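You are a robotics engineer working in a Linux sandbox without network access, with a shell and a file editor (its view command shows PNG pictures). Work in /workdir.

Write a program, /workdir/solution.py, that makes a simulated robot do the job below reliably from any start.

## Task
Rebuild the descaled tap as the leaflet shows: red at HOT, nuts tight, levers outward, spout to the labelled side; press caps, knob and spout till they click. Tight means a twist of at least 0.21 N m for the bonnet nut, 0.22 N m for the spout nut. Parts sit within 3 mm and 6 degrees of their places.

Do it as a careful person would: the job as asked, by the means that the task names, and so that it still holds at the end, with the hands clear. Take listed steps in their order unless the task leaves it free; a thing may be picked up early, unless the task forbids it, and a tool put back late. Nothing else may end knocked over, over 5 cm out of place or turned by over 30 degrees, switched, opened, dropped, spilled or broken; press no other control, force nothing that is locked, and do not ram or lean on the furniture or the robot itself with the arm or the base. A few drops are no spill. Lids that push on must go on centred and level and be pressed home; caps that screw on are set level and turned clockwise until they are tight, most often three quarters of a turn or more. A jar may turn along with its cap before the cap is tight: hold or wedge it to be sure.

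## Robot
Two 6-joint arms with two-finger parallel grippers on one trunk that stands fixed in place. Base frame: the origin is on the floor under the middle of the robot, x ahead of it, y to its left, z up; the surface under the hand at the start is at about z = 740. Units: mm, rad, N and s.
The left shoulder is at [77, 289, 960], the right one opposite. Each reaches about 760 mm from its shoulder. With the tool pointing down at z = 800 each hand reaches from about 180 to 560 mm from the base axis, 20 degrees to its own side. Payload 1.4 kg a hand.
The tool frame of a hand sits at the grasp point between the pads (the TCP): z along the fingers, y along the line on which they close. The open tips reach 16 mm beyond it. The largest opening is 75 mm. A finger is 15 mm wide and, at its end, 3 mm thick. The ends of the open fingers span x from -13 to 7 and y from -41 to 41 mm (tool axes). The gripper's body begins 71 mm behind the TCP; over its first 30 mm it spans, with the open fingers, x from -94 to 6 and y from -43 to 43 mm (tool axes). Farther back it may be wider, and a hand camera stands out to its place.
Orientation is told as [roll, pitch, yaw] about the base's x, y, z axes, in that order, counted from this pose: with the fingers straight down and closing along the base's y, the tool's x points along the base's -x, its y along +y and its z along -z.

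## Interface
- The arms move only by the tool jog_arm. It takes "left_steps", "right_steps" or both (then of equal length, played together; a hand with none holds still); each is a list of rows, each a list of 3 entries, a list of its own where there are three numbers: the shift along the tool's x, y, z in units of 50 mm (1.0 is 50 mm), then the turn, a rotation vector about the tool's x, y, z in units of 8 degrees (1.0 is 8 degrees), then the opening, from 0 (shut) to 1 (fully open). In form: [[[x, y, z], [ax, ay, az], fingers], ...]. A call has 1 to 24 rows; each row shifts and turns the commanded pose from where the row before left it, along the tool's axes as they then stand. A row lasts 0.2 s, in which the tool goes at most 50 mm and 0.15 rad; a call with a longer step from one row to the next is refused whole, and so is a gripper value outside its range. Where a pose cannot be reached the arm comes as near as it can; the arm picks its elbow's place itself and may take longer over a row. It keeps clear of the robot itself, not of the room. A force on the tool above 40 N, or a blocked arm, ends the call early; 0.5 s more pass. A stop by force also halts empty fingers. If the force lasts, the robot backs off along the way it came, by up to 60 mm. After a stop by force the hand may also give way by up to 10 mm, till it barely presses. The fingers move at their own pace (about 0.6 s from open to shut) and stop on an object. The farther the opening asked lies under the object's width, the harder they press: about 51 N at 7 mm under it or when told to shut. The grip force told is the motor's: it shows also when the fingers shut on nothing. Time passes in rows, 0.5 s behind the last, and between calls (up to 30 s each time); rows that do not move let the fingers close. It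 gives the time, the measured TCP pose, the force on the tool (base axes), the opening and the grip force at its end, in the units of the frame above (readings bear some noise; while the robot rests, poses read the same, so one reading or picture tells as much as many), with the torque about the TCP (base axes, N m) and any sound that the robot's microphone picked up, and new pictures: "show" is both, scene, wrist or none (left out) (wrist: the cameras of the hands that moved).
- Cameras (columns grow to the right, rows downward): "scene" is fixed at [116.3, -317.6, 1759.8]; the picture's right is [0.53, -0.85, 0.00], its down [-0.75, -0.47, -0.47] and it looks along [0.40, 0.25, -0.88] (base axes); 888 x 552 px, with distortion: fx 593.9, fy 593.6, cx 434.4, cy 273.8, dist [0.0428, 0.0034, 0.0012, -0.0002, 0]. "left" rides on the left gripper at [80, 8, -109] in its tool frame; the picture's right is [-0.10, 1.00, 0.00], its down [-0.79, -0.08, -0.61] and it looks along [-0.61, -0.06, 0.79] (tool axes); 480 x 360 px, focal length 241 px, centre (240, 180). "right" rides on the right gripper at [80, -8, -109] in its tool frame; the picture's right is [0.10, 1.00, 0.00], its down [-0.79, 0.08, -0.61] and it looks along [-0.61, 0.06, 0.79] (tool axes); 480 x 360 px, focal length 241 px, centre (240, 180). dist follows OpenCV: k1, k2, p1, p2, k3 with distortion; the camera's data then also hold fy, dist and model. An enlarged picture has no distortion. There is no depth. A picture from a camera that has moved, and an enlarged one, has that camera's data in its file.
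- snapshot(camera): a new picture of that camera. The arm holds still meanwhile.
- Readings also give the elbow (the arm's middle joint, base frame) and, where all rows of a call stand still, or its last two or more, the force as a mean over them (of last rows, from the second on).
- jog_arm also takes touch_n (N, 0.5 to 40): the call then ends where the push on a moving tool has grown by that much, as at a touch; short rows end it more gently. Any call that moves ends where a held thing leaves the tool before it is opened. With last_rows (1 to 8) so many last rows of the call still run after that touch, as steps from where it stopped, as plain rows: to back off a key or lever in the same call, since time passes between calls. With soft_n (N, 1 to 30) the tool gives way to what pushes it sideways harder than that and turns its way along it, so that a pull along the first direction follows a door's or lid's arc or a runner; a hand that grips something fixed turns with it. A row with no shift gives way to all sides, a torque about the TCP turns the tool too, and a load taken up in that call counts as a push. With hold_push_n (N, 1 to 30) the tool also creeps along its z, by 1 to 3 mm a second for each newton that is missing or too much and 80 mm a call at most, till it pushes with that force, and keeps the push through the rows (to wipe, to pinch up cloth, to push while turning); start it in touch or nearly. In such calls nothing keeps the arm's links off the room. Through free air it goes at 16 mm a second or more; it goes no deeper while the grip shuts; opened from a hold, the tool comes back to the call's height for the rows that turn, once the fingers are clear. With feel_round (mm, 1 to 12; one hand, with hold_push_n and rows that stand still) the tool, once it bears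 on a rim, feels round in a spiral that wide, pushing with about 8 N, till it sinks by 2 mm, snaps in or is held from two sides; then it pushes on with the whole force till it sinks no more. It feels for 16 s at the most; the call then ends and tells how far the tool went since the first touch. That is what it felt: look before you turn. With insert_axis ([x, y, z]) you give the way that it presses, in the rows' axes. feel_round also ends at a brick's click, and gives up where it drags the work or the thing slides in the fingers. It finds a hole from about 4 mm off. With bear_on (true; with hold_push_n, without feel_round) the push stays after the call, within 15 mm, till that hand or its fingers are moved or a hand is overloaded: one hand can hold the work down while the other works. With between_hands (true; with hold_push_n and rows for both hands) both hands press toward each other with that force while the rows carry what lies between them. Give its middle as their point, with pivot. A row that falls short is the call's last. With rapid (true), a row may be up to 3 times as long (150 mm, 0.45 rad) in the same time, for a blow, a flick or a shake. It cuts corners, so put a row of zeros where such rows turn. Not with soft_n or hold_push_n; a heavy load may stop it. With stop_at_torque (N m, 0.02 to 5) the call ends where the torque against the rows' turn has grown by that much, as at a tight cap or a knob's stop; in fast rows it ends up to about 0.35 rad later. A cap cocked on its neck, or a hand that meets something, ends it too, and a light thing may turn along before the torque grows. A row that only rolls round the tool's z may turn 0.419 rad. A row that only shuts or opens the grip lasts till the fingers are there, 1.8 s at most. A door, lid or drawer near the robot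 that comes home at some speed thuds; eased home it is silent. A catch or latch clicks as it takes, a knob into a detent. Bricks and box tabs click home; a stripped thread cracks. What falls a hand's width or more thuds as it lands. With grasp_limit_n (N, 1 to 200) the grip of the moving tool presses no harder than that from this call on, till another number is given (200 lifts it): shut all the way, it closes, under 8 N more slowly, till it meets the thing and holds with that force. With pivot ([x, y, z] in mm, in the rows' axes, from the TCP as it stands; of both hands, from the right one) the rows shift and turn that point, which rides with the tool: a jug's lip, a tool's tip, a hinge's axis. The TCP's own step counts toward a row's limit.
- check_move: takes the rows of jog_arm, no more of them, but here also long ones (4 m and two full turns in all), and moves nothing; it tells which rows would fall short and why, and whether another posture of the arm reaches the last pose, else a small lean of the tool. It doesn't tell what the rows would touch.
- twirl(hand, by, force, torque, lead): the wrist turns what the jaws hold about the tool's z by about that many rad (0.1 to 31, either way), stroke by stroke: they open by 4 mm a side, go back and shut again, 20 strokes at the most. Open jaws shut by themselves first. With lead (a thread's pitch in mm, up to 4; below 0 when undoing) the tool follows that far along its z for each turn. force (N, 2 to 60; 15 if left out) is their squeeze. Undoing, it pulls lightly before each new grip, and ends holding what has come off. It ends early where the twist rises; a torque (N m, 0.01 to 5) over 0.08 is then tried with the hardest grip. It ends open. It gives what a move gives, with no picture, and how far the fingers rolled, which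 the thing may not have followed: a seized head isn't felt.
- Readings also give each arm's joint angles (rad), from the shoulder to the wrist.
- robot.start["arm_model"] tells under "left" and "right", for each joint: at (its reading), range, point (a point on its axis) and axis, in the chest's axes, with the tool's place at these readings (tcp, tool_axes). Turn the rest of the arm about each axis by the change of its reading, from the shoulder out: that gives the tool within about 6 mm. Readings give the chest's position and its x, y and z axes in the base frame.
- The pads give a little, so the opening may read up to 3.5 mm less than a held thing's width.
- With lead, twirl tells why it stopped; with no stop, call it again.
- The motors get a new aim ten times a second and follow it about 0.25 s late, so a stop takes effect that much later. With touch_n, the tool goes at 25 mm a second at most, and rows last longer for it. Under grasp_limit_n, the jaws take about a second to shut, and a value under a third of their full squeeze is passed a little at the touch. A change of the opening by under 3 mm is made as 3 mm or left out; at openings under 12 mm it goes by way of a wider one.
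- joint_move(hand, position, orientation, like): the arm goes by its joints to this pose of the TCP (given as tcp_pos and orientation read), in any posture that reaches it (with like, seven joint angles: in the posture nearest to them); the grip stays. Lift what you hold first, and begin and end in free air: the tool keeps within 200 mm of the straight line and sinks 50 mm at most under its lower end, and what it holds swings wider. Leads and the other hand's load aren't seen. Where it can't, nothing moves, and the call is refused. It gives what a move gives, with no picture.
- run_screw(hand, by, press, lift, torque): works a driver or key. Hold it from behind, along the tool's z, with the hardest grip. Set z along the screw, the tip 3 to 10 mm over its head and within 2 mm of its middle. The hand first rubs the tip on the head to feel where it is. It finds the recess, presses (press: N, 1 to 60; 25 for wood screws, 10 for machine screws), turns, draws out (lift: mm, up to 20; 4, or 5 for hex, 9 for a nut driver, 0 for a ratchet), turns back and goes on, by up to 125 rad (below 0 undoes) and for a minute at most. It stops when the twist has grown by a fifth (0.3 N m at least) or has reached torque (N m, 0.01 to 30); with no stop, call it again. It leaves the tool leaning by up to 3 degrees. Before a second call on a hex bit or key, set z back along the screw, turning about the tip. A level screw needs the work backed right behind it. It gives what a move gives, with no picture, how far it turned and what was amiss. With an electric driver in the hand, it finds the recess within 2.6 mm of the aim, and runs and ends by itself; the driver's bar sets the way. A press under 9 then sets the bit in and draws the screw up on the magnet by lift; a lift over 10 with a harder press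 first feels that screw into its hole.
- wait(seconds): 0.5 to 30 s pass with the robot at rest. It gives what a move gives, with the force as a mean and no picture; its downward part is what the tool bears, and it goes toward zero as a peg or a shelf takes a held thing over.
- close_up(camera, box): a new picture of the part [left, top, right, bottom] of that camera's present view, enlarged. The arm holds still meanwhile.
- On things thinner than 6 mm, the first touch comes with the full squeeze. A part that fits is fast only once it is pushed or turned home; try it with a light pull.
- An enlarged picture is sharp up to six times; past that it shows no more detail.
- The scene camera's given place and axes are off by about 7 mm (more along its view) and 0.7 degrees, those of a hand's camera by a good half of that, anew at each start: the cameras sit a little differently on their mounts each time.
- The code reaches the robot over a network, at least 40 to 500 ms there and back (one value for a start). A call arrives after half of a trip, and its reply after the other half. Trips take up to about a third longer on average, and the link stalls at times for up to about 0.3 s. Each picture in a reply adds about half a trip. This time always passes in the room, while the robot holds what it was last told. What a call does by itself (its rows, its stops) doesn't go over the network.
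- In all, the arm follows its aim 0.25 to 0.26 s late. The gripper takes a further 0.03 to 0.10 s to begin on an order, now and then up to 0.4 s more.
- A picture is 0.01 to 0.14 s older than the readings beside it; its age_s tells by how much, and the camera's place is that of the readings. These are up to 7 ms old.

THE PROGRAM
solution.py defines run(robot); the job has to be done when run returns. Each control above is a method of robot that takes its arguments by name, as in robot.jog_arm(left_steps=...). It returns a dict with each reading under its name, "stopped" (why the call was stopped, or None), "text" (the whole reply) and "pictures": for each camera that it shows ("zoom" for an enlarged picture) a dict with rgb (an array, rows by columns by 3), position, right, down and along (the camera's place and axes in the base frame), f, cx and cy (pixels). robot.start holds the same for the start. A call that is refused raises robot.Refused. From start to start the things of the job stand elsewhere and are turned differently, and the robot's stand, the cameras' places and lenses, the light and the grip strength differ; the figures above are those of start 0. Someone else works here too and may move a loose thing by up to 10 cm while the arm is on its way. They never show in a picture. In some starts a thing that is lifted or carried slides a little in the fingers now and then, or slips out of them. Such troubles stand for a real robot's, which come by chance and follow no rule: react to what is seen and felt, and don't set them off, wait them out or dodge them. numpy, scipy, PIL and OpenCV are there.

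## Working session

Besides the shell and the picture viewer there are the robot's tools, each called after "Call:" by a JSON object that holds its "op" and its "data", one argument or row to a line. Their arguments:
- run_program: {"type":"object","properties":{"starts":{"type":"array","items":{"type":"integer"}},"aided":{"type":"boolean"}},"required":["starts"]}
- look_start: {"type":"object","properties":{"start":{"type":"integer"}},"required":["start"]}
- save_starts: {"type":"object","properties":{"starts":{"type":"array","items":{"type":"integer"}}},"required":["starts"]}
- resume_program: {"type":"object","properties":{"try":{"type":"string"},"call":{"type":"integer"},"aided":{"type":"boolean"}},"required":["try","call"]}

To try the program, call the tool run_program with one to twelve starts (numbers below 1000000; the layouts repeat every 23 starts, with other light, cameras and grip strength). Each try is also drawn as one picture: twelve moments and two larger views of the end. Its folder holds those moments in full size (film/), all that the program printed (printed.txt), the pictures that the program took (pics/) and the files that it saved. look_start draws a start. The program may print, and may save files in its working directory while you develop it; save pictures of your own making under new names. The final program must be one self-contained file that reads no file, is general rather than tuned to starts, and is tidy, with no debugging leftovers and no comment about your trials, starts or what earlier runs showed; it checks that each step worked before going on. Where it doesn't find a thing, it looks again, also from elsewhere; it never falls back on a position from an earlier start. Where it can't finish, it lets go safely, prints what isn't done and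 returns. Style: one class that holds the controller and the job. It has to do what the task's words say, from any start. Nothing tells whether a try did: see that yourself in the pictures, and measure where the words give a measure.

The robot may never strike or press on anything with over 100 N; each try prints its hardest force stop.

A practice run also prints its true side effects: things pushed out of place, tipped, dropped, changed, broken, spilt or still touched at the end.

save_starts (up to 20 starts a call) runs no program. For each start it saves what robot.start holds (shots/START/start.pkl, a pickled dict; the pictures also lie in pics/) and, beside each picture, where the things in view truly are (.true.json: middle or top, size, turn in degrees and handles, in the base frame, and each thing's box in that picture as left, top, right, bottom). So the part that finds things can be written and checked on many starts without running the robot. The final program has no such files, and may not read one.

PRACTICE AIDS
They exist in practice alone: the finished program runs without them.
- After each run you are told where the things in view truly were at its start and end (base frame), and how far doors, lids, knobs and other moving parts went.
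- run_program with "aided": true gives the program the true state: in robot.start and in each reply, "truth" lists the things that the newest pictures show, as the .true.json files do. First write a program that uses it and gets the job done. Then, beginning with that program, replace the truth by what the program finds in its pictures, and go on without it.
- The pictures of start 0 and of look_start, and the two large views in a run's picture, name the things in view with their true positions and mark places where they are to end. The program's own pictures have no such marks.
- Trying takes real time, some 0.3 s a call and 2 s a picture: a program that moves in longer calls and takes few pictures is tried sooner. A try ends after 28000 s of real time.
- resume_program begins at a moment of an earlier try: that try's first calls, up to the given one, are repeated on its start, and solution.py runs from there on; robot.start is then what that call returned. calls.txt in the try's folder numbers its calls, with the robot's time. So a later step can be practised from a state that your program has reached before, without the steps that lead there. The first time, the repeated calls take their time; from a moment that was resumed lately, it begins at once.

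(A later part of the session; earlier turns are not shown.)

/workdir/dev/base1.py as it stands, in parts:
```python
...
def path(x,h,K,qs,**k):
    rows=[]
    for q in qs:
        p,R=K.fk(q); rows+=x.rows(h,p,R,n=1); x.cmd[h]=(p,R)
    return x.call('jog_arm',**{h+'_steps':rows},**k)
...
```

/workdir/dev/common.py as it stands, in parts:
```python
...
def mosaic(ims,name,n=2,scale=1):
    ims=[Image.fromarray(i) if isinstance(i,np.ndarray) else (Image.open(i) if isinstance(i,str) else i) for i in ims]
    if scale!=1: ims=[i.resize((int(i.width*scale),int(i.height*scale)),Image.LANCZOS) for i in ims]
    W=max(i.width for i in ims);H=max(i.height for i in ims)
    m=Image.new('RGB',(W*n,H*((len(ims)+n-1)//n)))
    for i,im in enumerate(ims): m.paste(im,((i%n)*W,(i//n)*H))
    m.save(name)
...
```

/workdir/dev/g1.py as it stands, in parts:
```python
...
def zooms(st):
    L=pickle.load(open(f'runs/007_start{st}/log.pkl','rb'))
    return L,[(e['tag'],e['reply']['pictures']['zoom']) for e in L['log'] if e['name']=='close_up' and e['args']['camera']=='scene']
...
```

```bash
cd /workdir && ls && ls dev runs shots && cat dev/kin.py dev/base0.py && diff <(cat dev/base0.py dev/kin.py) dev/base1.py | head -150
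```

```text
dev
m.png
m1.png
m2.png
m3.png
pics
runs
shots
solution.py
start0
dev:
V.pkl
V2.pkl
ba.py
base0.py
base1.py
common.py
g.pkl
g1.py
g2.py
g3.py
g4.py
k1.py
k2.py
kin.py
scenecams.pkl
t1.py
t2.py
t3.py

runs:
002_start4
003_start4
004_start4
005_start4
006_start4
007_start2
007_start4
007_start7
008_start4

shots:
0
1
10
11
2
3
4
5
6
7
8
9
import numpy as np
from scipy.spatial.transform import Rotation as Rot
from scipy.optimize import least_squares
DOWN=np.diag([-1.,1,-1])
def pose_R(rpy): return Rot.from_euler('xyz',rpy).as_matrix()@DOWN
class Kin:
    def __init__(s,start,hand):
        m=start['arm_model'][hand]; k=[0,1,3,4,5,6]
        C=np.array(start['chest axes']).T; c=np.array(start['chest position'])
        s.at=np.array(m['at'])[k]; s.range=np.array(m['range'])[k]
        s.point=np.array(m['point'])[k]@C.T+c; s.axis=np.array(m['axis'])[k]@C.T
        s.axis/=np.linalg.norm(s.axis,axis=1)[:,None]
        s.tcp=C@np.array(m['tcp'])+c; s.R0=Rot.from_matrix(C@np.array(m['tool_axes']).T).as_matrix()
    def fk(s,q,full=False):
        R=np.eye(3);t=np.zeros(3);pts=[];axs=[]
        Rs=Rot.from_rotvec(s.axis*(q-s.at)[:,None]).as_matrix()
        for p,a,Ri in zip(s.point,s.axis,Rs):
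            pts.append(R@p+t);axs.append(R@a)
            t=t+R@(p-Ri@p);R=R@Ri
        if full: return R@s.tcp+t,R@s.R0,np.array(pts),np.array(axs)
        return R@s.tcp+t,R@s.R0
    def ik(s,p,R,q0=None):
        def f(q):
            a,B=s.fk(q); return np.r_[a-p,200*Rot.from_matrix(B@R.T).as_rotvec()]
        q0=s.at if q0 is None else q0
        r=least_squares(f,np.clip(q0,s.range[:,0]+1e-3,s.range[:,1]-1e-3),bounds=s.range.T)
        return r.x,np.linalg.norm(r.fun)
import numpy as np, pickle, time
from scipy.spatial.transform import Rotation as Rot
np.set_printoptions(precision=2,suppress=True,linewidth=200)
DOWN=np.diag([-1.,1,-1])
def pose_R(rpy): return Rot.from_euler('xyz',rpy).as_matrix()@DOWN
def rpy_of(R): return Rot.from_matrix(R@DOWN).as_euler('xyz')
def TR(tilt,yaw): return pose_R([0,-np.radians(tilt),np.radians(yaw)])
class X:
    def __init__(s,robot):
        s.r=robot; s.last=robot.start; s.log=[]
        s.cmd={h:s.pose(h) for h in('left','right')}; s.open={'left':1.,'right':1.}
    def pose(s,h): return np.array(s.last[h+'_tcp_pos']),pose_R(s.last[h+'_orientation'])
    def call(s,name,tag='',**k):
        r=getattr(s.r,name)(**k)
        if 'left_tcp_pos' in r: s.last=r
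        s.log.append(dict(name=name,tag=tag,args=k,reply=r,read={a:b for a,b in s.last.items() if a!='pictures'},cmd=dict(s.cmd)))
        return r
    def rows(s,h,p,R,step=40,ang=0.13,n=None,settle=0):
        p0,R0=s.cmd[h]; rv=Rot.from_matrix(R0.T@R).as_rotvec()
        n=n or max(1,int(np.ceil(max(np.linalg.norm(p-p0)/step,np.linalg.norm(rv)/ang))))
        out=[];Rc=R0
        for i in range(n):
            out.append([(Rc.T@(p-p0)/n/50).tolist(),(rv/n/np.radians(8)).tolist(),s.open[h]]); Rc=Rc@Rot.from_rotvec(rv/n).as_matrix()
        return out+[[[0,0,0],[0,0,0],s.open[h]]]*settle
    def go(s,h,p,R=None,step=40,n=None,settle=0,quiet=False,**k):
        p=np.array(p,float); R=s.cmd[h][1] if R is None else R
        rows=s.rows(h,p,R,step,n=n,settle=settle); s.cmd[h]=(p,R)
        for i in range(0,len(rows),24):
            r=s.call('jog_arm',**{h+'_steps':rows[i:i+24]},**k)
        if not quiet: s.show(h,r)
        return r
    def show(s,h,r):
        a,B=s.pose(h);p,R=s.cmd[h]
        extra=[l for l in r['text'].split('\n') if not l.startswith(('left_','right_','chest','t:'))]
        print(f"t{r['t']:.1f}",h,'cmd',p,'d',a-p,'dr',np.degrees(Rot.from_matrix(B@R.T).as_rotvec()),'F',r[h+'_contact_force'],'T',r[h+'_wrist_torque'],'w',r[h+'_width'],r[h+'_grasp_force'],r['stopped'] or '',extra or '')
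    def save(s): pickle.dump(dict(start=s.r.start,log=s.log),open('log.pkl','wb'))
63a64,80
> def run(robot):
>     x=X(robot)
>     try: main(x)
>     finally: x.save()
> def path(x,h,K,qs,**k):
>     rows=[]
>     for q in qs:
>         p,R=K.fk(q); rows+=x.rows(h,p,R,n=1); x.cmd[h]=(p,R)
>     return x.call('jog_arm',**{h+'_steps':rows},**k)
> def getq(x,h,K):
>     qj=np.array(x.last[h+'_joint angles'])[[0,1,3,4,5,6]]; p,R=x.pose(h)
>     def f(q):
>         a,B=K.fk(q); return np.r_[(a-p)/0.1,Rot.from_matrix(B@R.T).as_rotvec()/0.0005,(q-qj)/0.002]
>     return least_squares(f,qj).x
> def jm(x,h,p,R):
>     p=np.array(p,float)
>     r=x.call('joint_move',hand=h,position=p.tolist(),orientation=rpy_of(R).tolist()); x.cmd[h]=(p,R); return r
```

```bash
cd /workdir && cat dev/common.py dev/ba.py dev/g2.py
```

```text
import numpy as np, cv2, json, pickle
from PIL import Image
from scipy.spatial.transform import Rotation as Rot
def load_pic(path):
    path=path.replace('.png','')
    p=json.load(open(path+'.json')); p={k:(np.array(v) if isinstance(v,list) else v) for k,v in p.items()}
    p['rgb']=np.array(Image.open(path+'.png').convert('RGB')); return p
def ray(p,uv):
    uv=np.atleast_2d(np.array(uv,float))
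    if 'dist' in p:
        K=np.array([[p['f'],0,p['cx']],[0,p.get('fy',p['f']),p['cy']],[0,0,1]])
        n=cv2.undistortPoints(uv[:,None],K,np.array(p['dist'],float))[:,0]
    else: n=(uv-[p['cx'],p['cy']])/p['f']
    return n[:,:1]*p['right']+n[:,1:]*p['down']+p['along']
def onz(p,uv,z):
    d=ray(p,uv); return p['position']+d*((z-p['position'][2])/d[:,2])[:,None]
def mosaic(ims,name,n=2,scale=1):
    ims=[Image.fromarray(i) if isinstance(i,np.ndarray) else (Image.open(i) if isinstance(i,str) else i) for i in ims]
    if scale!=1: ims=[i.resize((int(i.width*scale),int(i.height*scale)),Image.LANCZOS) for i in ims]
    W=max(i.width for i in ims);H=max(i.height for i in ims)
    m=Image.new('RGB',(W*n,H*((len(ims)+n-1)//n)))
    for i,im in enumerate(ims): m.paste(im,((i%n)*W,(i//n)*H))
    m.save(name)
def plots(panels,name,n=3,W=520,H=380):
    ims=[]
    cols=[(200,0,0),(0,140,0),(0,0,220),(200,120,0),(150,0,150),(0,150,150),(0,0,0)]
    for title,series in panels:
        im=np.full((H,W,3),255,np.uint8)
        xs=np.concatenate([np.asarray(s[0],float) for s in series]);ys=np.concatenate([np.asarray(s[1],float) for s in series])
        x0,x1,y0,y1=np.nanmin(xs),np.nanmax(xs)+1e-9,np.nanmin(ys),np.nanmax(ys)+1e-9
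        X=lambda v:int(50+(v-x0)/(x1-x0)*(W-60));Y=lambda v:int(H-25-(v-y0)/(y1-y0)*(H-50))
        for a,b,f,hor in((x0,x1,X,0),(y0,y1,Y,1)):
            st=10**np.floor(np.log10((b-a)/4)); st*=5 if (b-a)/st>25 else 2 if (b-a)/st>12 else 1
            for v in np.arange(np.ceil(a/st)*st,b,st):
                if hor: cv2.line(im,(50,f(v)),(W,f(v)),(225,)*3);cv2.putText(im,f'{v:.4g}',(2,f(v)+4),0,.38,(0,0,0))
                else: cv2.line(im,(f(v),20),(f(v),H-25),(225,)*3);cv2.putText(im,f'{v:.4g}',(f(v)-10,H-10),0,.38,(0,0,0))
        for s,c in zip(series,cols*9):
            P=np.array([(X(a),Y(b)) for a,b in zip(s[0],s[1]) if np.isfinite(a+b)])
            if len(s)<3: cv2.polylines(im,[P],False,c,1,cv2.LINE_AA)
            for p in P: cv2.circle(im,tuple(int(v) for v in p),2,c,-1)
        cv2.putText(im,title,(55,14),0,.5,(0,0,0)); ims.append(im)
    mosaic(ims,name,n)
import sys; sys.path.insert(0,'/workdir/dev')
from common import *
from scipy.optimize import least_squares
np.set_printoptions(precision=2,suppress=True,linewidth=200)
def camR(p): return Rot.from_matrix(np.array([p['right'],p['down'],p['along']]).T).as_matrix()
def project(pic,R,t,P):
    d=(P-t)@R; return d[:,:2]/d[:,2:]*pic['f']+[pic['cx']-.5,pic['cy']-.5]
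# primitives return (points, tangents)
def circle(x,y,z,r,n=48,a0=0,a1=2*np.pi,sides=0,ph=0):
    a=a0+(np.arange(n)+.5)/n*(a1-a0); c,s=np.cos(a),np.sin(a)
    return np.c_[x+r*c,y+r*s,np.full(n,z)],np.c_[-s,c,0*a]
def line(a,b,n=12):
    a=np.array(a,float);b=np.array(b,float);u=(np.arange(n)+.5)/n
    return a+u[:,None]*(b-a),np.tile((b-a)/np.linalg.norm(b-a),(n,1))
def cone(c,x,y,z0,r0,z1,r1,n=6):
    d=np.hypot(c[0]-x,c[1]-y); ph=np.arctan2(c[1]-y,c[0]-x); k=(r1-r0)/(z1-z0)
    a=np.arccos(np.clip((r0+k*(c[2]-z0))/d,-1,1)); out=[]
    for sg in(1,-1):
        cs,sn=np.cos(ph+sg*a),np.sin(ph+sg*a); out.append(line([x+r0*cs,y+r0*sn,z0],[x+r1*cs,y+r1*sn,z1],n))
    return np.r_[out[0][0],out[1][0]],np.r_[out[0][1],out[1][1]]
def sor(x,y,zs,rs,rin=0,zin=-1e9):
    def f(P):
        r=np.hypot(P[...,0]-x,P[...,1]-y); z=P[...,2]
        return (r<np.interp(z,zs,rs,left=0,right=0)-.1)&(z<zs[-1]-.1)&~((r<rin+.1)&(z>zin))
    return f
def box(lo,hi):
    return lambda P:((P>np.array(lo)+.1)&(P<np.array(hi)-.1)).all(-1)
STEPS=np.r_[np.arange(.6,12,.6),np.arange(12,130,2.)]
def visible(P,c,solids):
    d=c-P; d/=np.linalg.norm(d,axis=1)[:,None]; Q=P[:,None]+d[:,None]*STEPS[:,None]
    hid=np.zeros(len(P),bool)
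    for f in solids: hid|=f(Q).any(1)
    return ~hid
def prep(pic,s=0.7):
    if 'img' not in pic: pic['img']=cv2.GaussianBlur(pic['rgb'].astype(np.float32),(0,0),s)
    return pic['img']
def search(pic,uv,nrm,rng,thr=2.0):
    img=prep(pic); s=np.arange(-rng-1,rng+1.01,.5); tan=nrm[:,::-1]*[1,-1]; prof=0
    for k in(-1.2,0,1.2):
        m=(uv[:,None]+nrm[:,None]*s[:,None]+k*tan[:,None]).astype(np.float32)
        prof=prof+cv2.remap(img,m[...,0],m[...,1],cv2.INTER_CUBIC,borderMode=cv2.BORDER_REPLICATE)/3
    g=np.linalg.norm(prof[:,2:]-prof[:,:-2],axis=2); s=s[1:-1]
    pk=(g[:,1:-1]>=g[:,:-2])&(g[:,1:-1]>g[:,2:])
    sc=np.where(pk,np.sqrt(g[:,1:-1])*np.exp(-.5*(s[1:-1]/(rng*.6))**2),0); i=sc.argmax(1)+1; r=np.arange(len(uv))
    a,b,c=g[r,i-1],g[r,i],g[r,i+1]; off=s[i]+.25*(a-c)/np.minimum(a-2*b+c,-1e-6)
    ok=(sc.max(1)>0)&(b>thr)
    return off,ok,b
def draw(pic,uv,col=(0,255,0),im=None,k=1):
    if im is None: im=cv2.resize(np.clip(pic['rgb']*1.5,0,255).astype(np.uint8),None,fx=k,fy=k,interpolation=cv2.INTER_CUBIC)
    for u in uv:
        x,y=((u+.5)*k-.5).round().astype(int)
        if 0<=x<im.shape[1] and 0<=y<im.shape[0]: im[y,x]=col; im[y,max(x-1,0)]=col
    return im
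from ba import *
from g1 import zooms,uvn
import scipy.sparse as sp
G=dict(bx=57.5,by=130,bz=28,br=1.5,pz=50,dx=-32.5,dy=60.6,dr=4.5,ly0=55,ly1=95,lz0=7,lz1=21,py=76,ptz=78,pr=13.2,pin=9.,pinz=76.8,cz=76,cr=9,cin=5.7,cinz=75,csz=63,gx=33,gz=68,gr=6.6,gin=3.3,ox=520,oy=-100,yaw=0)
def rbox(c,g):
    r=g['br'];h=np.array([g['bx']-r,g['by']-r,g['bz']/2-r]);m=np.array([0,0,g['bz']/2]);out=[]
    for ax in range(3):
        a,b=[i for i in range(3) if i!=ax]
        for sa in(1,-1):
            for sb in(1,-1):
                p=m.copy();p[a]+=sa*h[a];p[b]+=sb*h[b]; v=c-p; v[ax]=0; v/=np.linalg.norm(v)
                n=np.zeros(3);n[a],n[b]=abs(v[b])*sa,abs(v[a])*sb
                e=np.zeros(3);e[ax]=h[ax]-2
                P,T=line(p+r*n-e,p+r*n+e,[16,36,4][ax]); out.append((P,T,np.full(len(P),(v[a]*sa)*(v[b]*sb)<0)))
    return [np.concatenate([o[i] for o in out]) for i in range(3)]
def tap(g,c):
    P,T,ok=rbox(c,g); E=[(P,T)]; names=['board']
    def add(n,e): E.append(e);names.append(n)
    for s in(1,-1):
        add('dot',circle(g['dx'],s*g['dy'],g['pz'],g['dr'],12)); x=-g['bx']-.15
        for z in('lz0','lz1'): add('label',line([x,s*g['ly0'],g[z]],[x,s*g['ly1'],g[z]],8))
        for y in('ly0','ly1'): add('label',line([x,s*g[y],g['lz0']+1],[x,s*g[y],g['lz1']-1],4))
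        add('bore',circle(0,s*g['py'],g['pinz'],g['pin'],24)); add('postside',cone(c,0,s*g['py'],g['pz']+2,g['pr'],g['ptz']-10,g['pr']))
        ph=np.arctan2(s*g['py']-c[1],-c[0]); add('posttop',circle(0,s*g['py'],g['ptz']-.5,g['pr']-.2,14,ph-1.4,ph+1.4))
    add('cbore',circle(0,0,g['cinz'],g['cin'],16));add('cside',cone(c,0,0,g['csz']+4,g['cr'],g['cz']-1,g['cr'],3))
    ph=np.arctan2(-c[1],-c[0]); add('ctop',circle(0,0,g['cz']-.5,g['cr']-.2,10,ph-1.4,ph+1.4))
    add('gin',circle(g['gx'],0,g['gz']-.7,g['gin'],12));add('gtop',circle(g['gx'],0,g['gz'],g['gr'],16))
    P=np.vstack([e[0] for e in E]);T=np.vstack([e[1] for e in E]); ok=np.r_[ok,np.ones(len(P)-len(ok),bool)]
    return P,T,ok,np.concatenate([[n]*len(e[0]) for n,e in zip(names,E)])
def solids(g):
    return [box([-g['bx']+1,-g['by']+1,0],[g['bx']-1,g['by']-1,g['bz']-1]),box([-43,-108,0],[43,108,g['pz']-.5]),sor(0,76,[0,g['ptz']],[g['pr']-.3]*2,10.5),sor(0,-76,[0,g['ptz']],[g['pr']-.3]*2,10.5),sor(0,0,[0,g['csz'],g['csz']+.1,g['cz']],[13,13,g['cr']-.3,g['cr']-.3],7.2),sor(g['gx'],0,[0,g['gz']],[6.3,6.3],4.5)]
def grip_mask(pic,uv,hand):
    n=(uv-[pic['cx'],pic['cy']])/pic['f']*240.9+[240,180]
    if hand=='left': n[:,0]=480-n[:,0]
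    m=np.zeros((360,480),np.uint8)
    cv2.fillPoly(m,[np.array([(165,135),(190,135),(180,250),(290,255),(292,145),(315,145),(430,270),(370,360),(90,360),(30,280)])],1)
    i=np.clip(n.round().astype(int),0,[479,359]); return m[i[:,1],i[:,0]]>0
def measure(v,g,rng):
    P,T,ok,nm=tap(g,v['t']); uv,n=uvn(v['pic'],v['R'],v['t'],P,T); H,W=v['pic']['rgb'].shape[:2]
    ok=ok&(uv>4).all(1)&(uv<[W-5,H-5]).all(1)&(((P-v['t'])@v['R'])[:,2]>20)
    if v['hand']: ok&=~grip_mask(v['pic'],uv,v['hand'])
    ok[ok]=visible(P[ok],v['t'],solids(g))
    v['vis']=ok.copy(); off,good,st=search(v['pic'],uv[ok],n[ok],rng); ok[ok]=good
    v['ok']=ok;v['n']=n[ok];v['m']=uv[ok]+off[good,None]*n[ok];v['nm']=nm[ok]; return uv,n
def resid(v,g,x):
    R=v['R']@Rot.from_rotvec(x[:3]/200).as_matrix();t=v['t']+x[3:]
    return ((project(v['pic'],R,t,tap(g,v['t'])[0][v['ok']])-v['m'])*v['n']).sum(1)
def step(v,x): v['R']=v['R']@Rot.from_rotvec(x[:3]/200).as_matrix();v['t']=v['t']+x[3:]
def rotsearch(v,g):
    measure(v,g,2); P,T,_,_=tap(g,v['t']); P,T=P[v['vis']],T[v['vis']]; pic=v['pic']
    img=prep(pic); gx=cv2.Sobel(img,cv2.CV_32F,1,0)/8;gy=cv2.Sobel(img,cv2.CV_32F,0,1)/8
    S=np.stack([cv2.GaussianBlur(np.minimum(np.linalg.norm(gx*np.cos(a)+gy*np.sin(a),axis=2),8)-.6*np.minimum(np.linalg.norm(-gx*np.sin(a)+gy*np.cos(a),axis=2),8),(0,0),2) for a in np.arange(8)*np.pi/8])
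    uv,n=uvn(pic,v['R'],v['t'],P,T); o=np.round(np.arctan2(n[:,1],n[:,0])/np.pi*8).astype(int)%8
    a=np.radians(np.arange(-9,9.1,.6)); rv=np.stack(np.meshgrid(a,a,a[1::2]),-1).reshape(-1,3); Rs=Rot.from_rotvec(rv).as_matrix()
    d=np.einsum('pi,kij->kpj',(P-v['t'])@v['R'],Rs); u=(d[...,:2]/d[...,2:]*pic['f']+[pic['cx'],pic['cy']]).round().astype(int)
    sc=S[o,np.clip(u[...,1],0,359),np.clip(u[...,0],0,479)].sum(1); v['R']=v['R']@Rs[sc.argmax()]
def refine(v,g,rngs):
    for rng in rngs:
        measure(v,g,rng); P=tap(g,v['t'])[0][v['ok']]
        f=lambda x:np.r_[((project(v['pic'],v['R']@Rot.from_rotvec(x[:3]/200).as_matrix(),v['t']+x[3:],P)-v['m'])*v['n']).sum(1),x/20]
        r=least_squares(f,np.zeros(6),loss='cauchy',f_scale=rng/4); step(v,r.x)
    v['q']=(np.abs(r.fun[:-6])<.7).sum()/v['vis'].sum()
def views():
    V=[]
    for st in(4,2,7):
        L=pickle.load(open(f'runs/007_start{st}/log.pkl','rb'))
        for e in L['log']:
            if e['tag']=='view':
                h=list(e['reply']['pictures'])[0];p=e['reply']['pictures'][h]
                V.append(dict(st=st,hand=h,pic=p,R=camR(p),t=p['position']-[520,-100,740],read=e['read'],cmd=e['cmd'][h]))
    return V
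if __name__=='__main__':
    V=views()
    for v in V: rotsearch(v,G); refine(v,G,[8,8,6,4,3,3])
    print(np.array([v['q'] for v in V]).reshape(-1,30))
    pickle.dump(V,open('dev/V.pkl','wb'))
    ims=[]
    for v in V[::20][:6]:
        uv,n=measure(v,G,3); ims.append(draw(v['pic'],uv[v['vis']]))
    mosaic(ims,'m1.png',3)
```

View /workdir/start0/pics/000_scene.png

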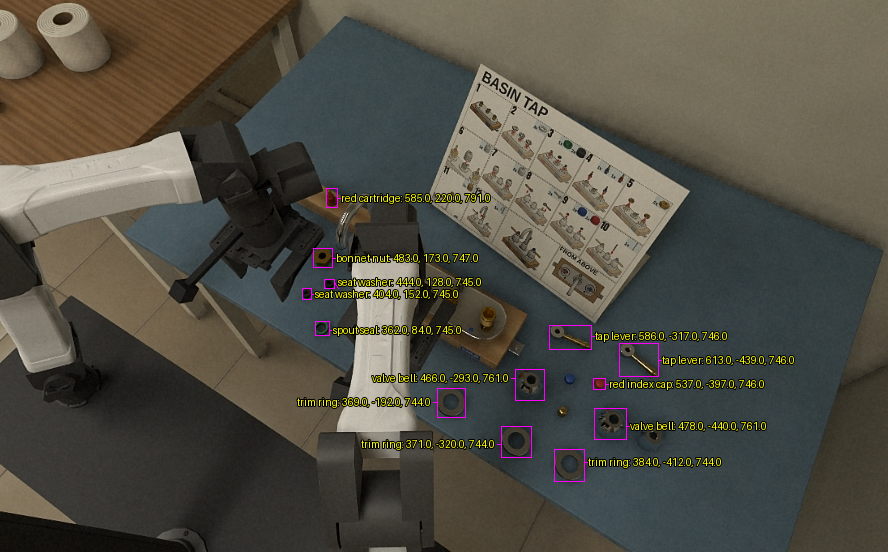

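```bash
cd /workdir && cat dev/g1.py dev/k2.py && ls runs/007_start4 runs/007_start4/pics | head -120 && ls runs/002_start4/pics
```

```text
from ba import *
def zooms(st):
    L=pickle.load(open(f'runs/007_start{st}/log.pkl','rb'))
    return L,[(e['tag'],e['reply']['pictures']['zoom']) for e in L['log'] if e['name']=='close_up' and e['args']['camera']=='scene']
TOP={'trim ring':(748,[23.5,14.5]),'seat washer':(750,[8.4]),'spout seal':(750,[12.3,9.7]),'valve bell':(782,[13,7.5]),'bonnet nut':(754,[7.7]),'red index cap':(750,[9])}
def shift_search(pic,uv,nrm,r=90):
    img=prep(pic); gx=cv2.Sobel(img,cv2.CV_32F,1,0)/8;gy=cv2.Sobel(img,cv2.CV_32F,0,1)/8
    gx=cv2.copyMakeBorder(gx,300,300,300,300,0);gy=cv2.copyMakeBorder(gy,300,300,300,300,0);S=0
    for (u,v),n in zip(uv.round().astype(int)+300,nrm):
        if min(u,v)<r or u+r+1>gx.shape[1] or v+r+1>gx.shape[0]: continue
        S=S+np.minimum(np.linalg.norm(gx[v-r:v+r+1,u-r:u+r+1]*n[0]+gy[v-r:v+r+1,u-r:u+r+1]*n[1],axis=2),6)
    S=cv2.GaussianBlur(S,(0,0),1); j,i=np.unravel_index(S.argmax(),S.shape); return np.array([i-r,j-r])
def uvn(pic,R,t,P,T):
    uv=project(pic,R,t,P); d=project(pic,R,t,P+.1*T)-uv; n=d[:,::-1]*[1,-1]; return uv,n/np.linalg.norm(n,axis=1)[:,None]
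if __name__=='__main__':
  out={}
  for st in(4,2,7):
    L,Z=zooms(st); obs=[]
    for tag,p in Z[5:]:
        th=[t for t in L['start']['truth'] if t['centre']==tag][0]
        if th['name'] not in TOP: continue
        z,rs=TOP[th['name']]; cs=[circle(*tag[:2],z,r) for r in rs]; P=np.vstack([c[0] for c in cs]);T=np.vstack([c[1] for c in cs])
        R,t=camR(p),p['position']; uv,n=uvn(p,R,t,P,T); s=shift_search(p,uv,n)
        c=np.array([[*tag[:2],z]],float); obs.append((p,c,project(p,R,t,c)[0]+s,th['name']))
    f=lambda x:np.concatenate([project(p,R@Rot.from_rotvec(x[:3]/1000).as_matrix(),t+x[3:],c)[0]-u for p,c,u,_ in obs]+[x/[12,12,12,7,7,7]])
    r=least_squares(f,np.zeros(6),loss='soft_l1'); print(st,r.x,r.fun[:-6].round(1))
    out[st]=(R@Rot.from_rotvec(r.x[:3]/1000).as_matrix(),t+r.x[3:])
  pickle.dump(out,open('dev/scenecams.pkl','wb'))
  # rectified top view
  L,Z=zooms(4); R,t=out[4]
  ims=[]
  for z in (776,):
    X,Y=np.meshgrid(np.arange(600,440,-.25),np.arange(50,-260,-.25),indexing='ij'); P=np.c_[X.ravel(),Y.ravel(),np.full(X.size,z)]
    im=np.zeros(X.shape+(3,),np.uint8)
    for i in(0,2,1):
        p=Z[i][1]; uv=project(p,R,t,P).astype(np.float32).reshape(X.shape+(2,)); w=cv2.remap(p['rgb'],uv[...,0],uv[...,1],1); im=np.where(w.sum(2,keepdims=True)>60,w,im)
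    ims.append(np.clip(im*1.5,0,255).astype(np.uint8))
  mosaic(ims,'m1.png',1); print(t)
from ba import *
from kin import *
V=pickle.load(open('dev/V2.pkl','rb'))
panels=[]
ALL=[]
for st in(4,2,7):
  s=pickle.load(open(f'shots/{st}/start.pkl','rb'))
  for h in('right','left'):
    K=Kin(s,h); W=[v for v in V if v['st']==st and v['hand']==h]
    prev=None
    for v in W:
        r=v['read'];v['p']=np.array(r[h+'_tcp_pos']);v['Rt']=pose_R(r[h+'_orientation']); v['qq'],_=K.ik(v['p'],v['Rt'],np.array(r[h+'_joint angles'])[[0,1,3,4,5,6]])
        v['qc'],_=K.ik(*v['cmd'],v['qq']); v['dq']=v['qq']-prev if prev is not None else np.zeros(6); prev=v['qq']
    W=[v for v in W if v['q']>.75 and v['ok'].sum()>130]
    cR=W[0]['Rt'].T@camR(W[0]['pic']);cp=W[0]['Rt'].T@(W[0]['pic']['position']-W[0]['p'])
    def res(x,feat):
        out=[]
        for v in W:
            p,R=K.fk(v['qq']+(x[:6]+x[12:18]*feat(v))/1000); c=p+R@(cp+x[6:9]); C=R@cR@Rot.from_rotvec(x[9:12]/1000).as_matrix()
            tc=v['t']+[520,-100,740]+v['R']@[0,0,135]
            out.append(np.r_[c+C@[0,0,135]-tc,Rot.from_matrix(C@v['R'].T).as_rotvec()*180/np.pi*3])
        return np.array(out)
    for nm,feat in(('dir',lambda v:np.clip(v['dq']/.01,-1,1)),('lag',lambda v:(v['qc']-v['qq'])/np.array([9,35,13,25,19,17])*1000),('q',lambda v:v['qq']-W[0]['qq'])):
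        r=least_squares(lambda x:np.r_[res(x,feat).ravel()*2,x/np.r_[[30]*6,[3]*3,[5]*3,[30]*6]],np.zeros(18)); e=res(r.x,feat)
        print(st,h,nm,r.x[:6].round(0),r.x[12:].round(1),'rms',e.std(0)*[1,1,1,1/3,1/3,1/3])
runs/007_start4:
calls.txt
film
film.png
log.pkl
pics
printed.txt
solution.py

runs/007_start4/pics:
000_left.json
000_left.png
000_right.json
000_right.png
000_scene.json
000_scene.png
005_scene.json
005_scene.png
006_zoom.json
006_zoom.png
007_zoom.json
007_zoom.png
008_zoom.json
008_zoom.png
009_zoom.json
009_zoom.png
010_zoom.json
010_zoom.png
011_zoom.json
011_zoom.png
012_zoom.json
012_zoom.png
013_zoom.json
013_zoom.png
014_zoom.json
014_zoom.png
015_zoom.json
015_zoom.png
016_zoom.json
016_zoom.png
017_zoom.json
017_zoom.png
018_zoom.json
018_zoom.png
020_zoom.json
020_zoom.png
021_zoom.json
021_zoom.png
022_zoom.json
022_zoom.png
023_zoom.json
023_zoom.png
024_zoom.json
024_zoom.png
026_right.json
026_right.png
028_right.json
028_right.png
029_right.json
029_right.png
031_right.json
031_right.png
032_right.json
032_right.png
033_zoom.json
033_zoom.png
035_right.json
035_right.png
036_right.json
036_right.png
038_right.json
038_right.png
039_right.json
039_right.png
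041_right.json
041_right.png
042_zoom.json
042_zoom.png
043_right.json
043_right.png
045_right.json
045_right.png
046_right.json
046_right.png
048_right.json
048_right.png
049_right.json
049_right.png
051_zoom.json
051_zoom.png
052_right.json
052_right.png
053_right.json
053_right.png
055_right.json
055_right.png
056_right.json
056_right.png
058_right.json
058_right.png
059_zoom.json
059_zoom.png
060_right.json
060_right.png
062_right.json
062_right.png
063_right.json
063_right.png
065_right.json
065_right.png
066_right.json
066_right.png
068_zoom.json
068_zoom.png
069_right.json
069_right.png
070_right.json
070_right.png
072_right.json
072_right.png
000_left.json
000_left.png
000_right.json
000_right.png
000_scene.json
000_scene.png
001_zoom.json
001_zoom.png
002_zoom.json
002_zoom.png
003_zoom.json
003_zoom.png
004_zoom.json
004_zoom.png
005_zoom.json
005_zoom.png
006_zoom.json
006_zoom.png
007_zoom.json
007_zoom.png
008_zoom.json
008_zoom.png
009_zoom.json
009_zoom.png
010_zoom.json
010_zoom.png
011_zoom.json
011_zoom.png
012_zoom.json
012_zoom.png
013_zoom.json
013_zoom.png
015_zoom.json
015_zoom.png
```

```bash
cd /workdir && cat > dev/v1.py <<'E'
from g1 import *
L,Z=zooms(4)
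print([ (i,z[0]) for i,z in enumerate(Z)])
ims=[np.clip(z[1]['rgb']*1.4,0,255).astype(np.uint8) for z in Z]
mosaic(ims[:4],'m1.png',2)
mosaic([i[130:420,280:610] for i in ims[4:]],'m2.png',5)
E
python3 dev/v1.py
```

```text
[(0, (520, -170, 790)), (1, (520, -100, 790)), (2, (520, -30, 790)), (3, (560, 110, 830)), (4, (585, 240, 790)), (5, [406.0, -224.0, 744.0]), (6, [378.0, -322.0, 744.0]), (7, [421.0, -468.0, 744.0]), (8, [407.0, 106.0, 745.0]), (9, [456.0, -318.0, 761.0]), (10, [654.0, -234.0, 746.0]), (11, [395.0, 159.0, 745.0]), (12, [466.0, -394.0, 761.0]), (13, [647.0, -447.0, 746.0]), (14, [421.0, 46.0, 745.0]), (15, [490.0, 169.0, 747.0]), (16, [553.0, -404.0, 746.0]), (17, [437.0, 271.0, 747.0])]
```

View /workdir/m1.png

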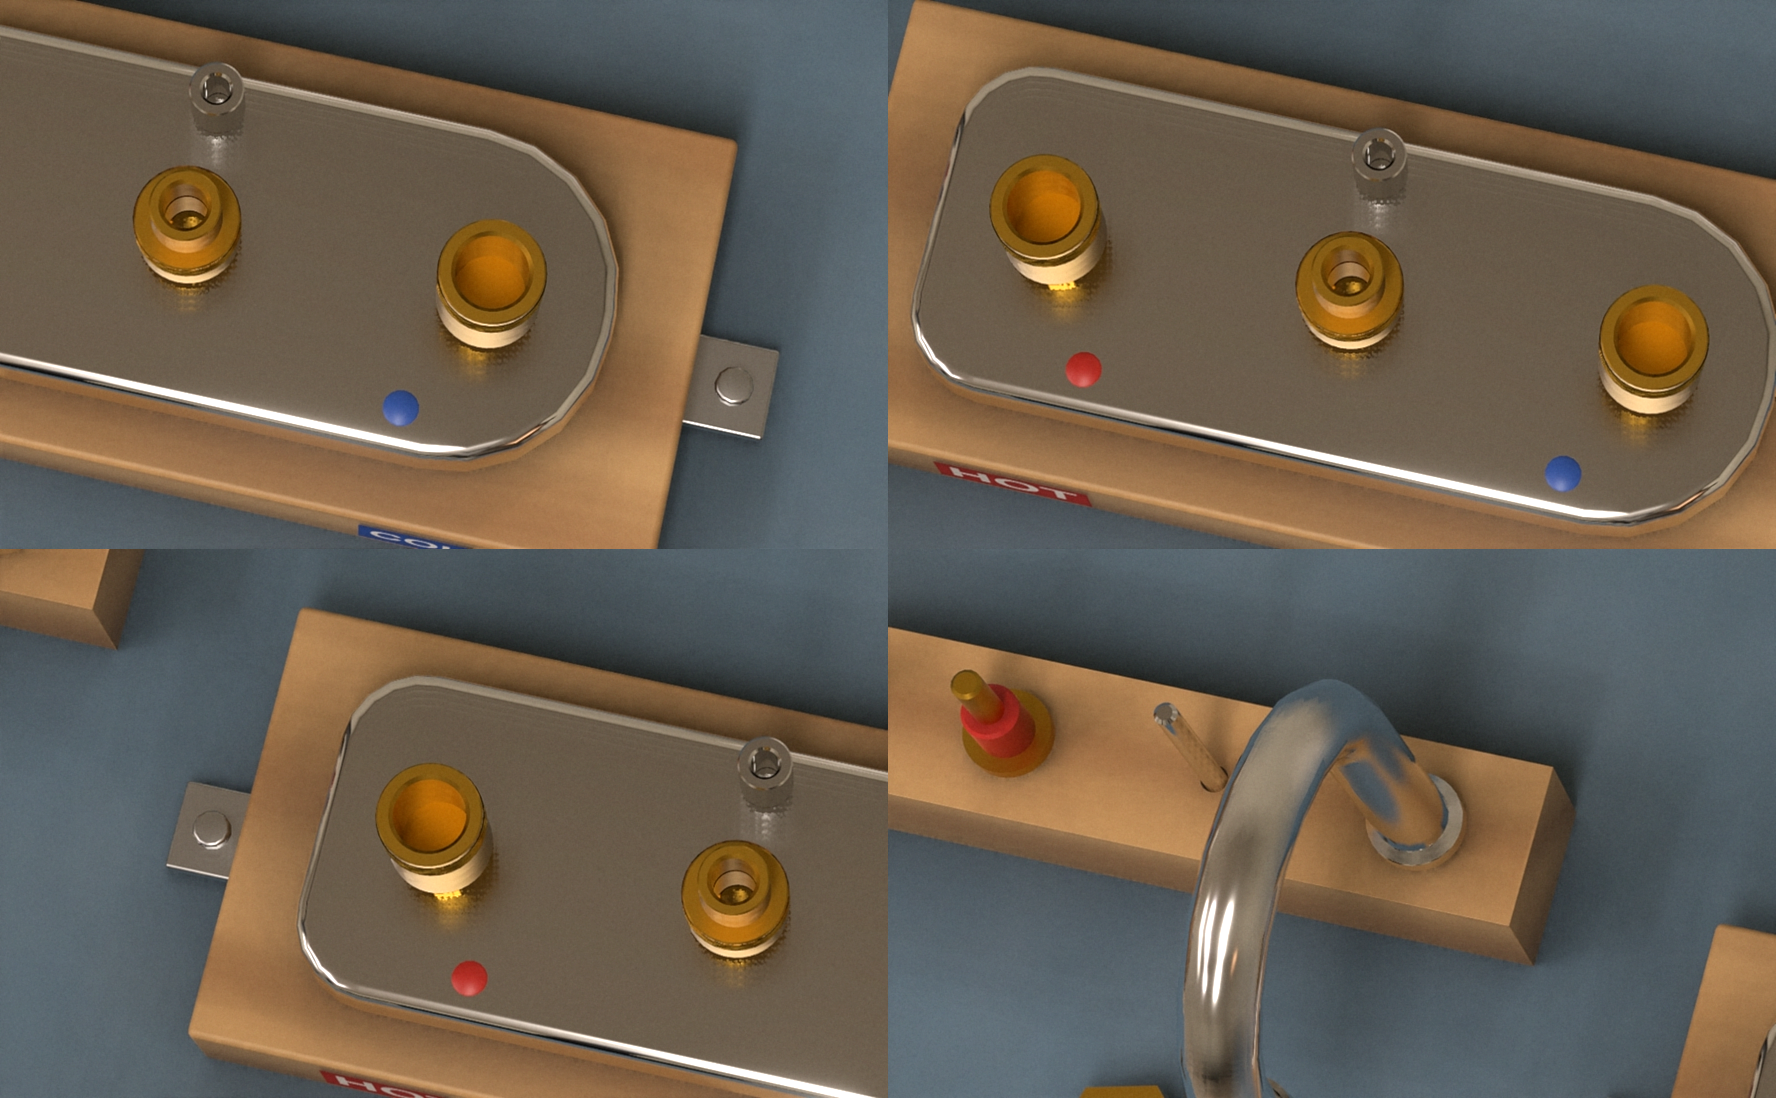

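View /workdir/m2.png

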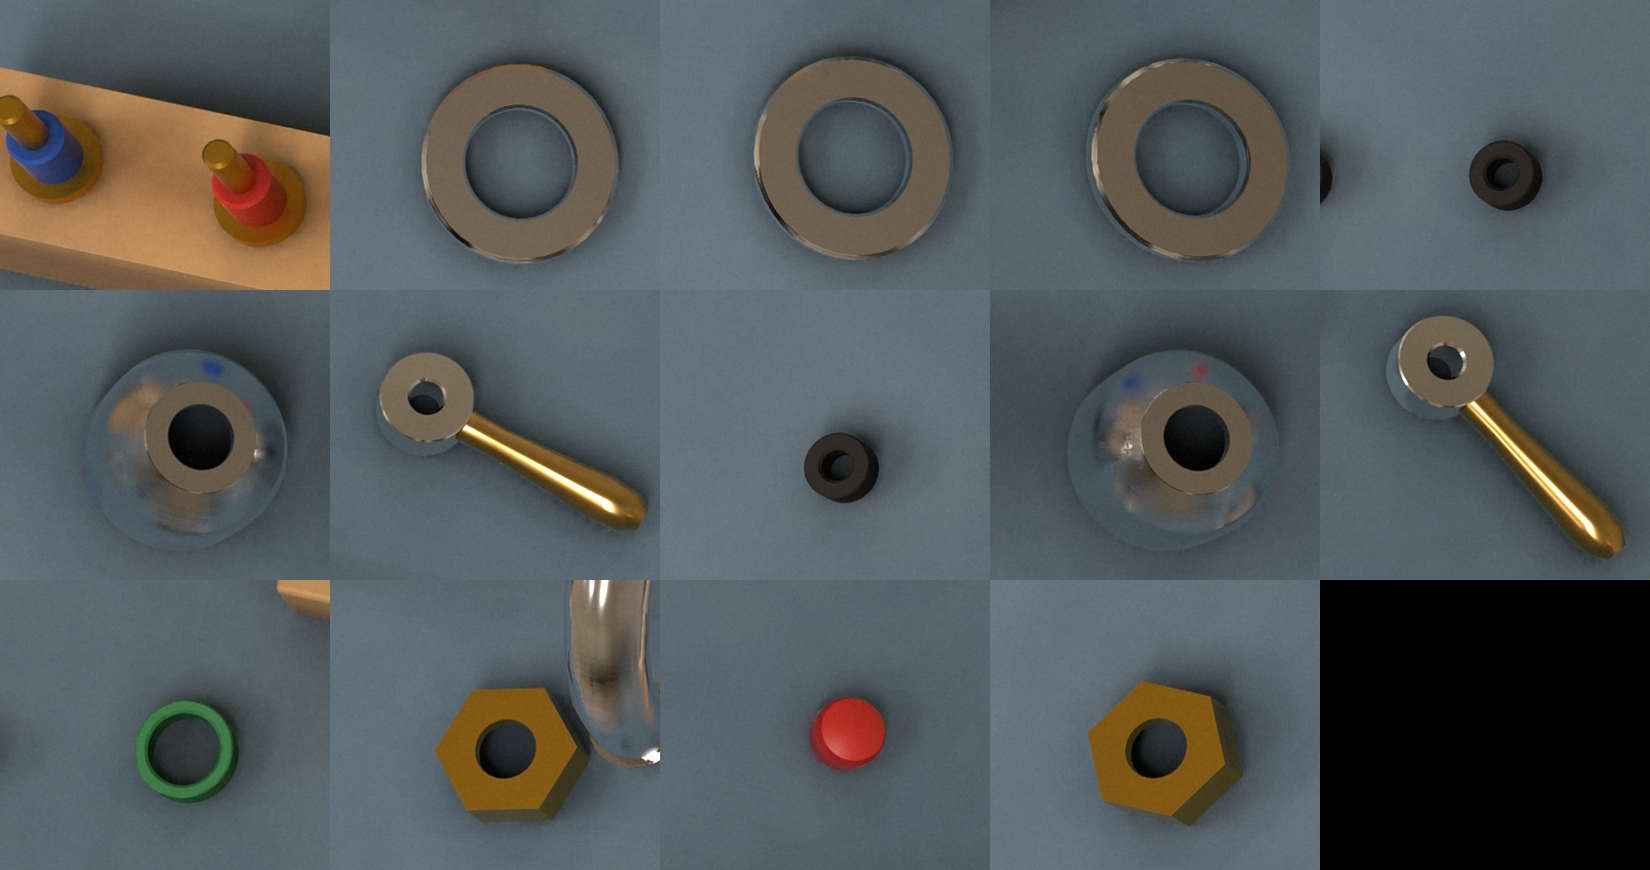

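```bash
cd /workdir && ls runs/002_start4/pics | tail -n +34 | tr '\n' ' '; python3 - <<'E'
import sys; sys.path.insert(0,'dev')
from common import *
import glob
fs=sorted(glob.glob('runs/002_start4/pics/*zoom.png'))
mosaic(fs,'m1.png',6,0.33)
print(len(fs))
E
```

```text
015_zoom.png 14
```

View /workdir/m1.png

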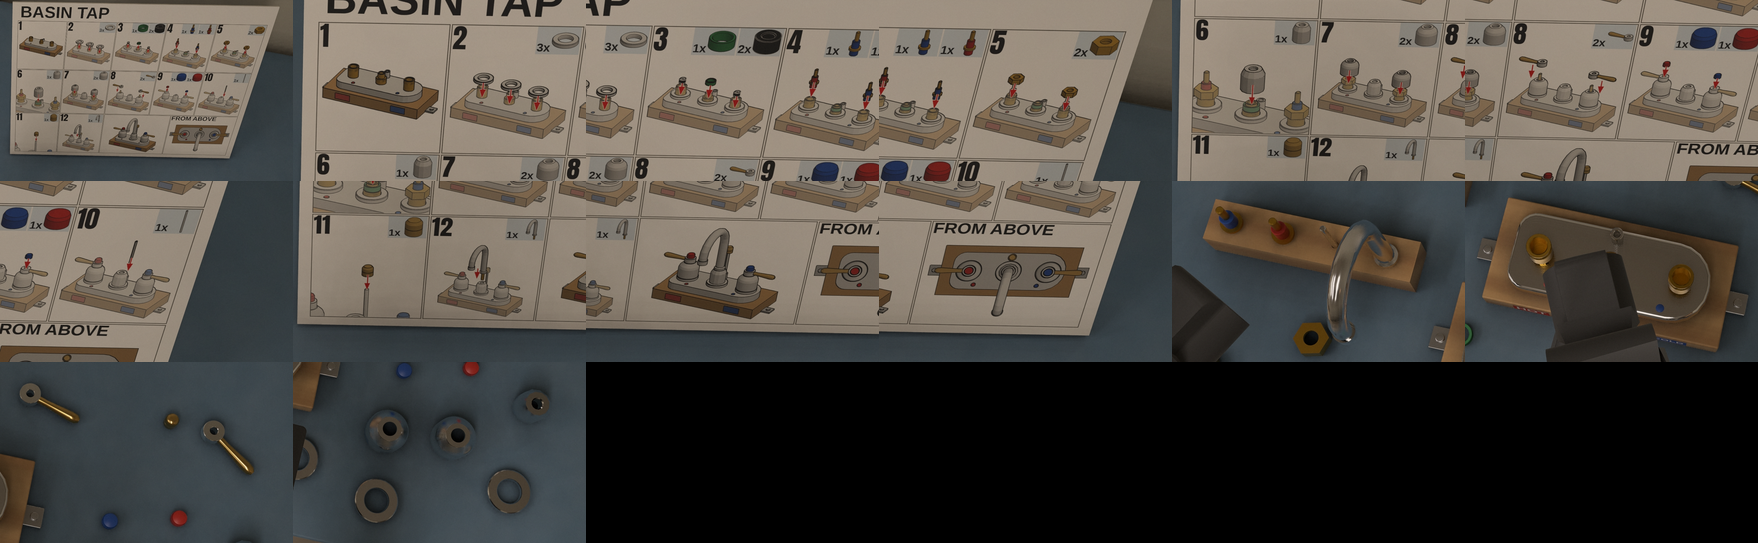

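```bash
cd /workdir && python3 - <<'E'
import sys; sys.path.insert(0,'dev')
from common import *
import glob
fs=sorted(glob.glob('runs/002_start4/pics/*zoom.png'))
ims=[np.clip(np.array(Image.open(fs[i]).convert('RGB'))*1.5,0,255).astype(np.uint8) for i in (2,4,5,6,7,8)]
mosaic(ims,'m1.png',2)
E
```

```text
(no output)
```

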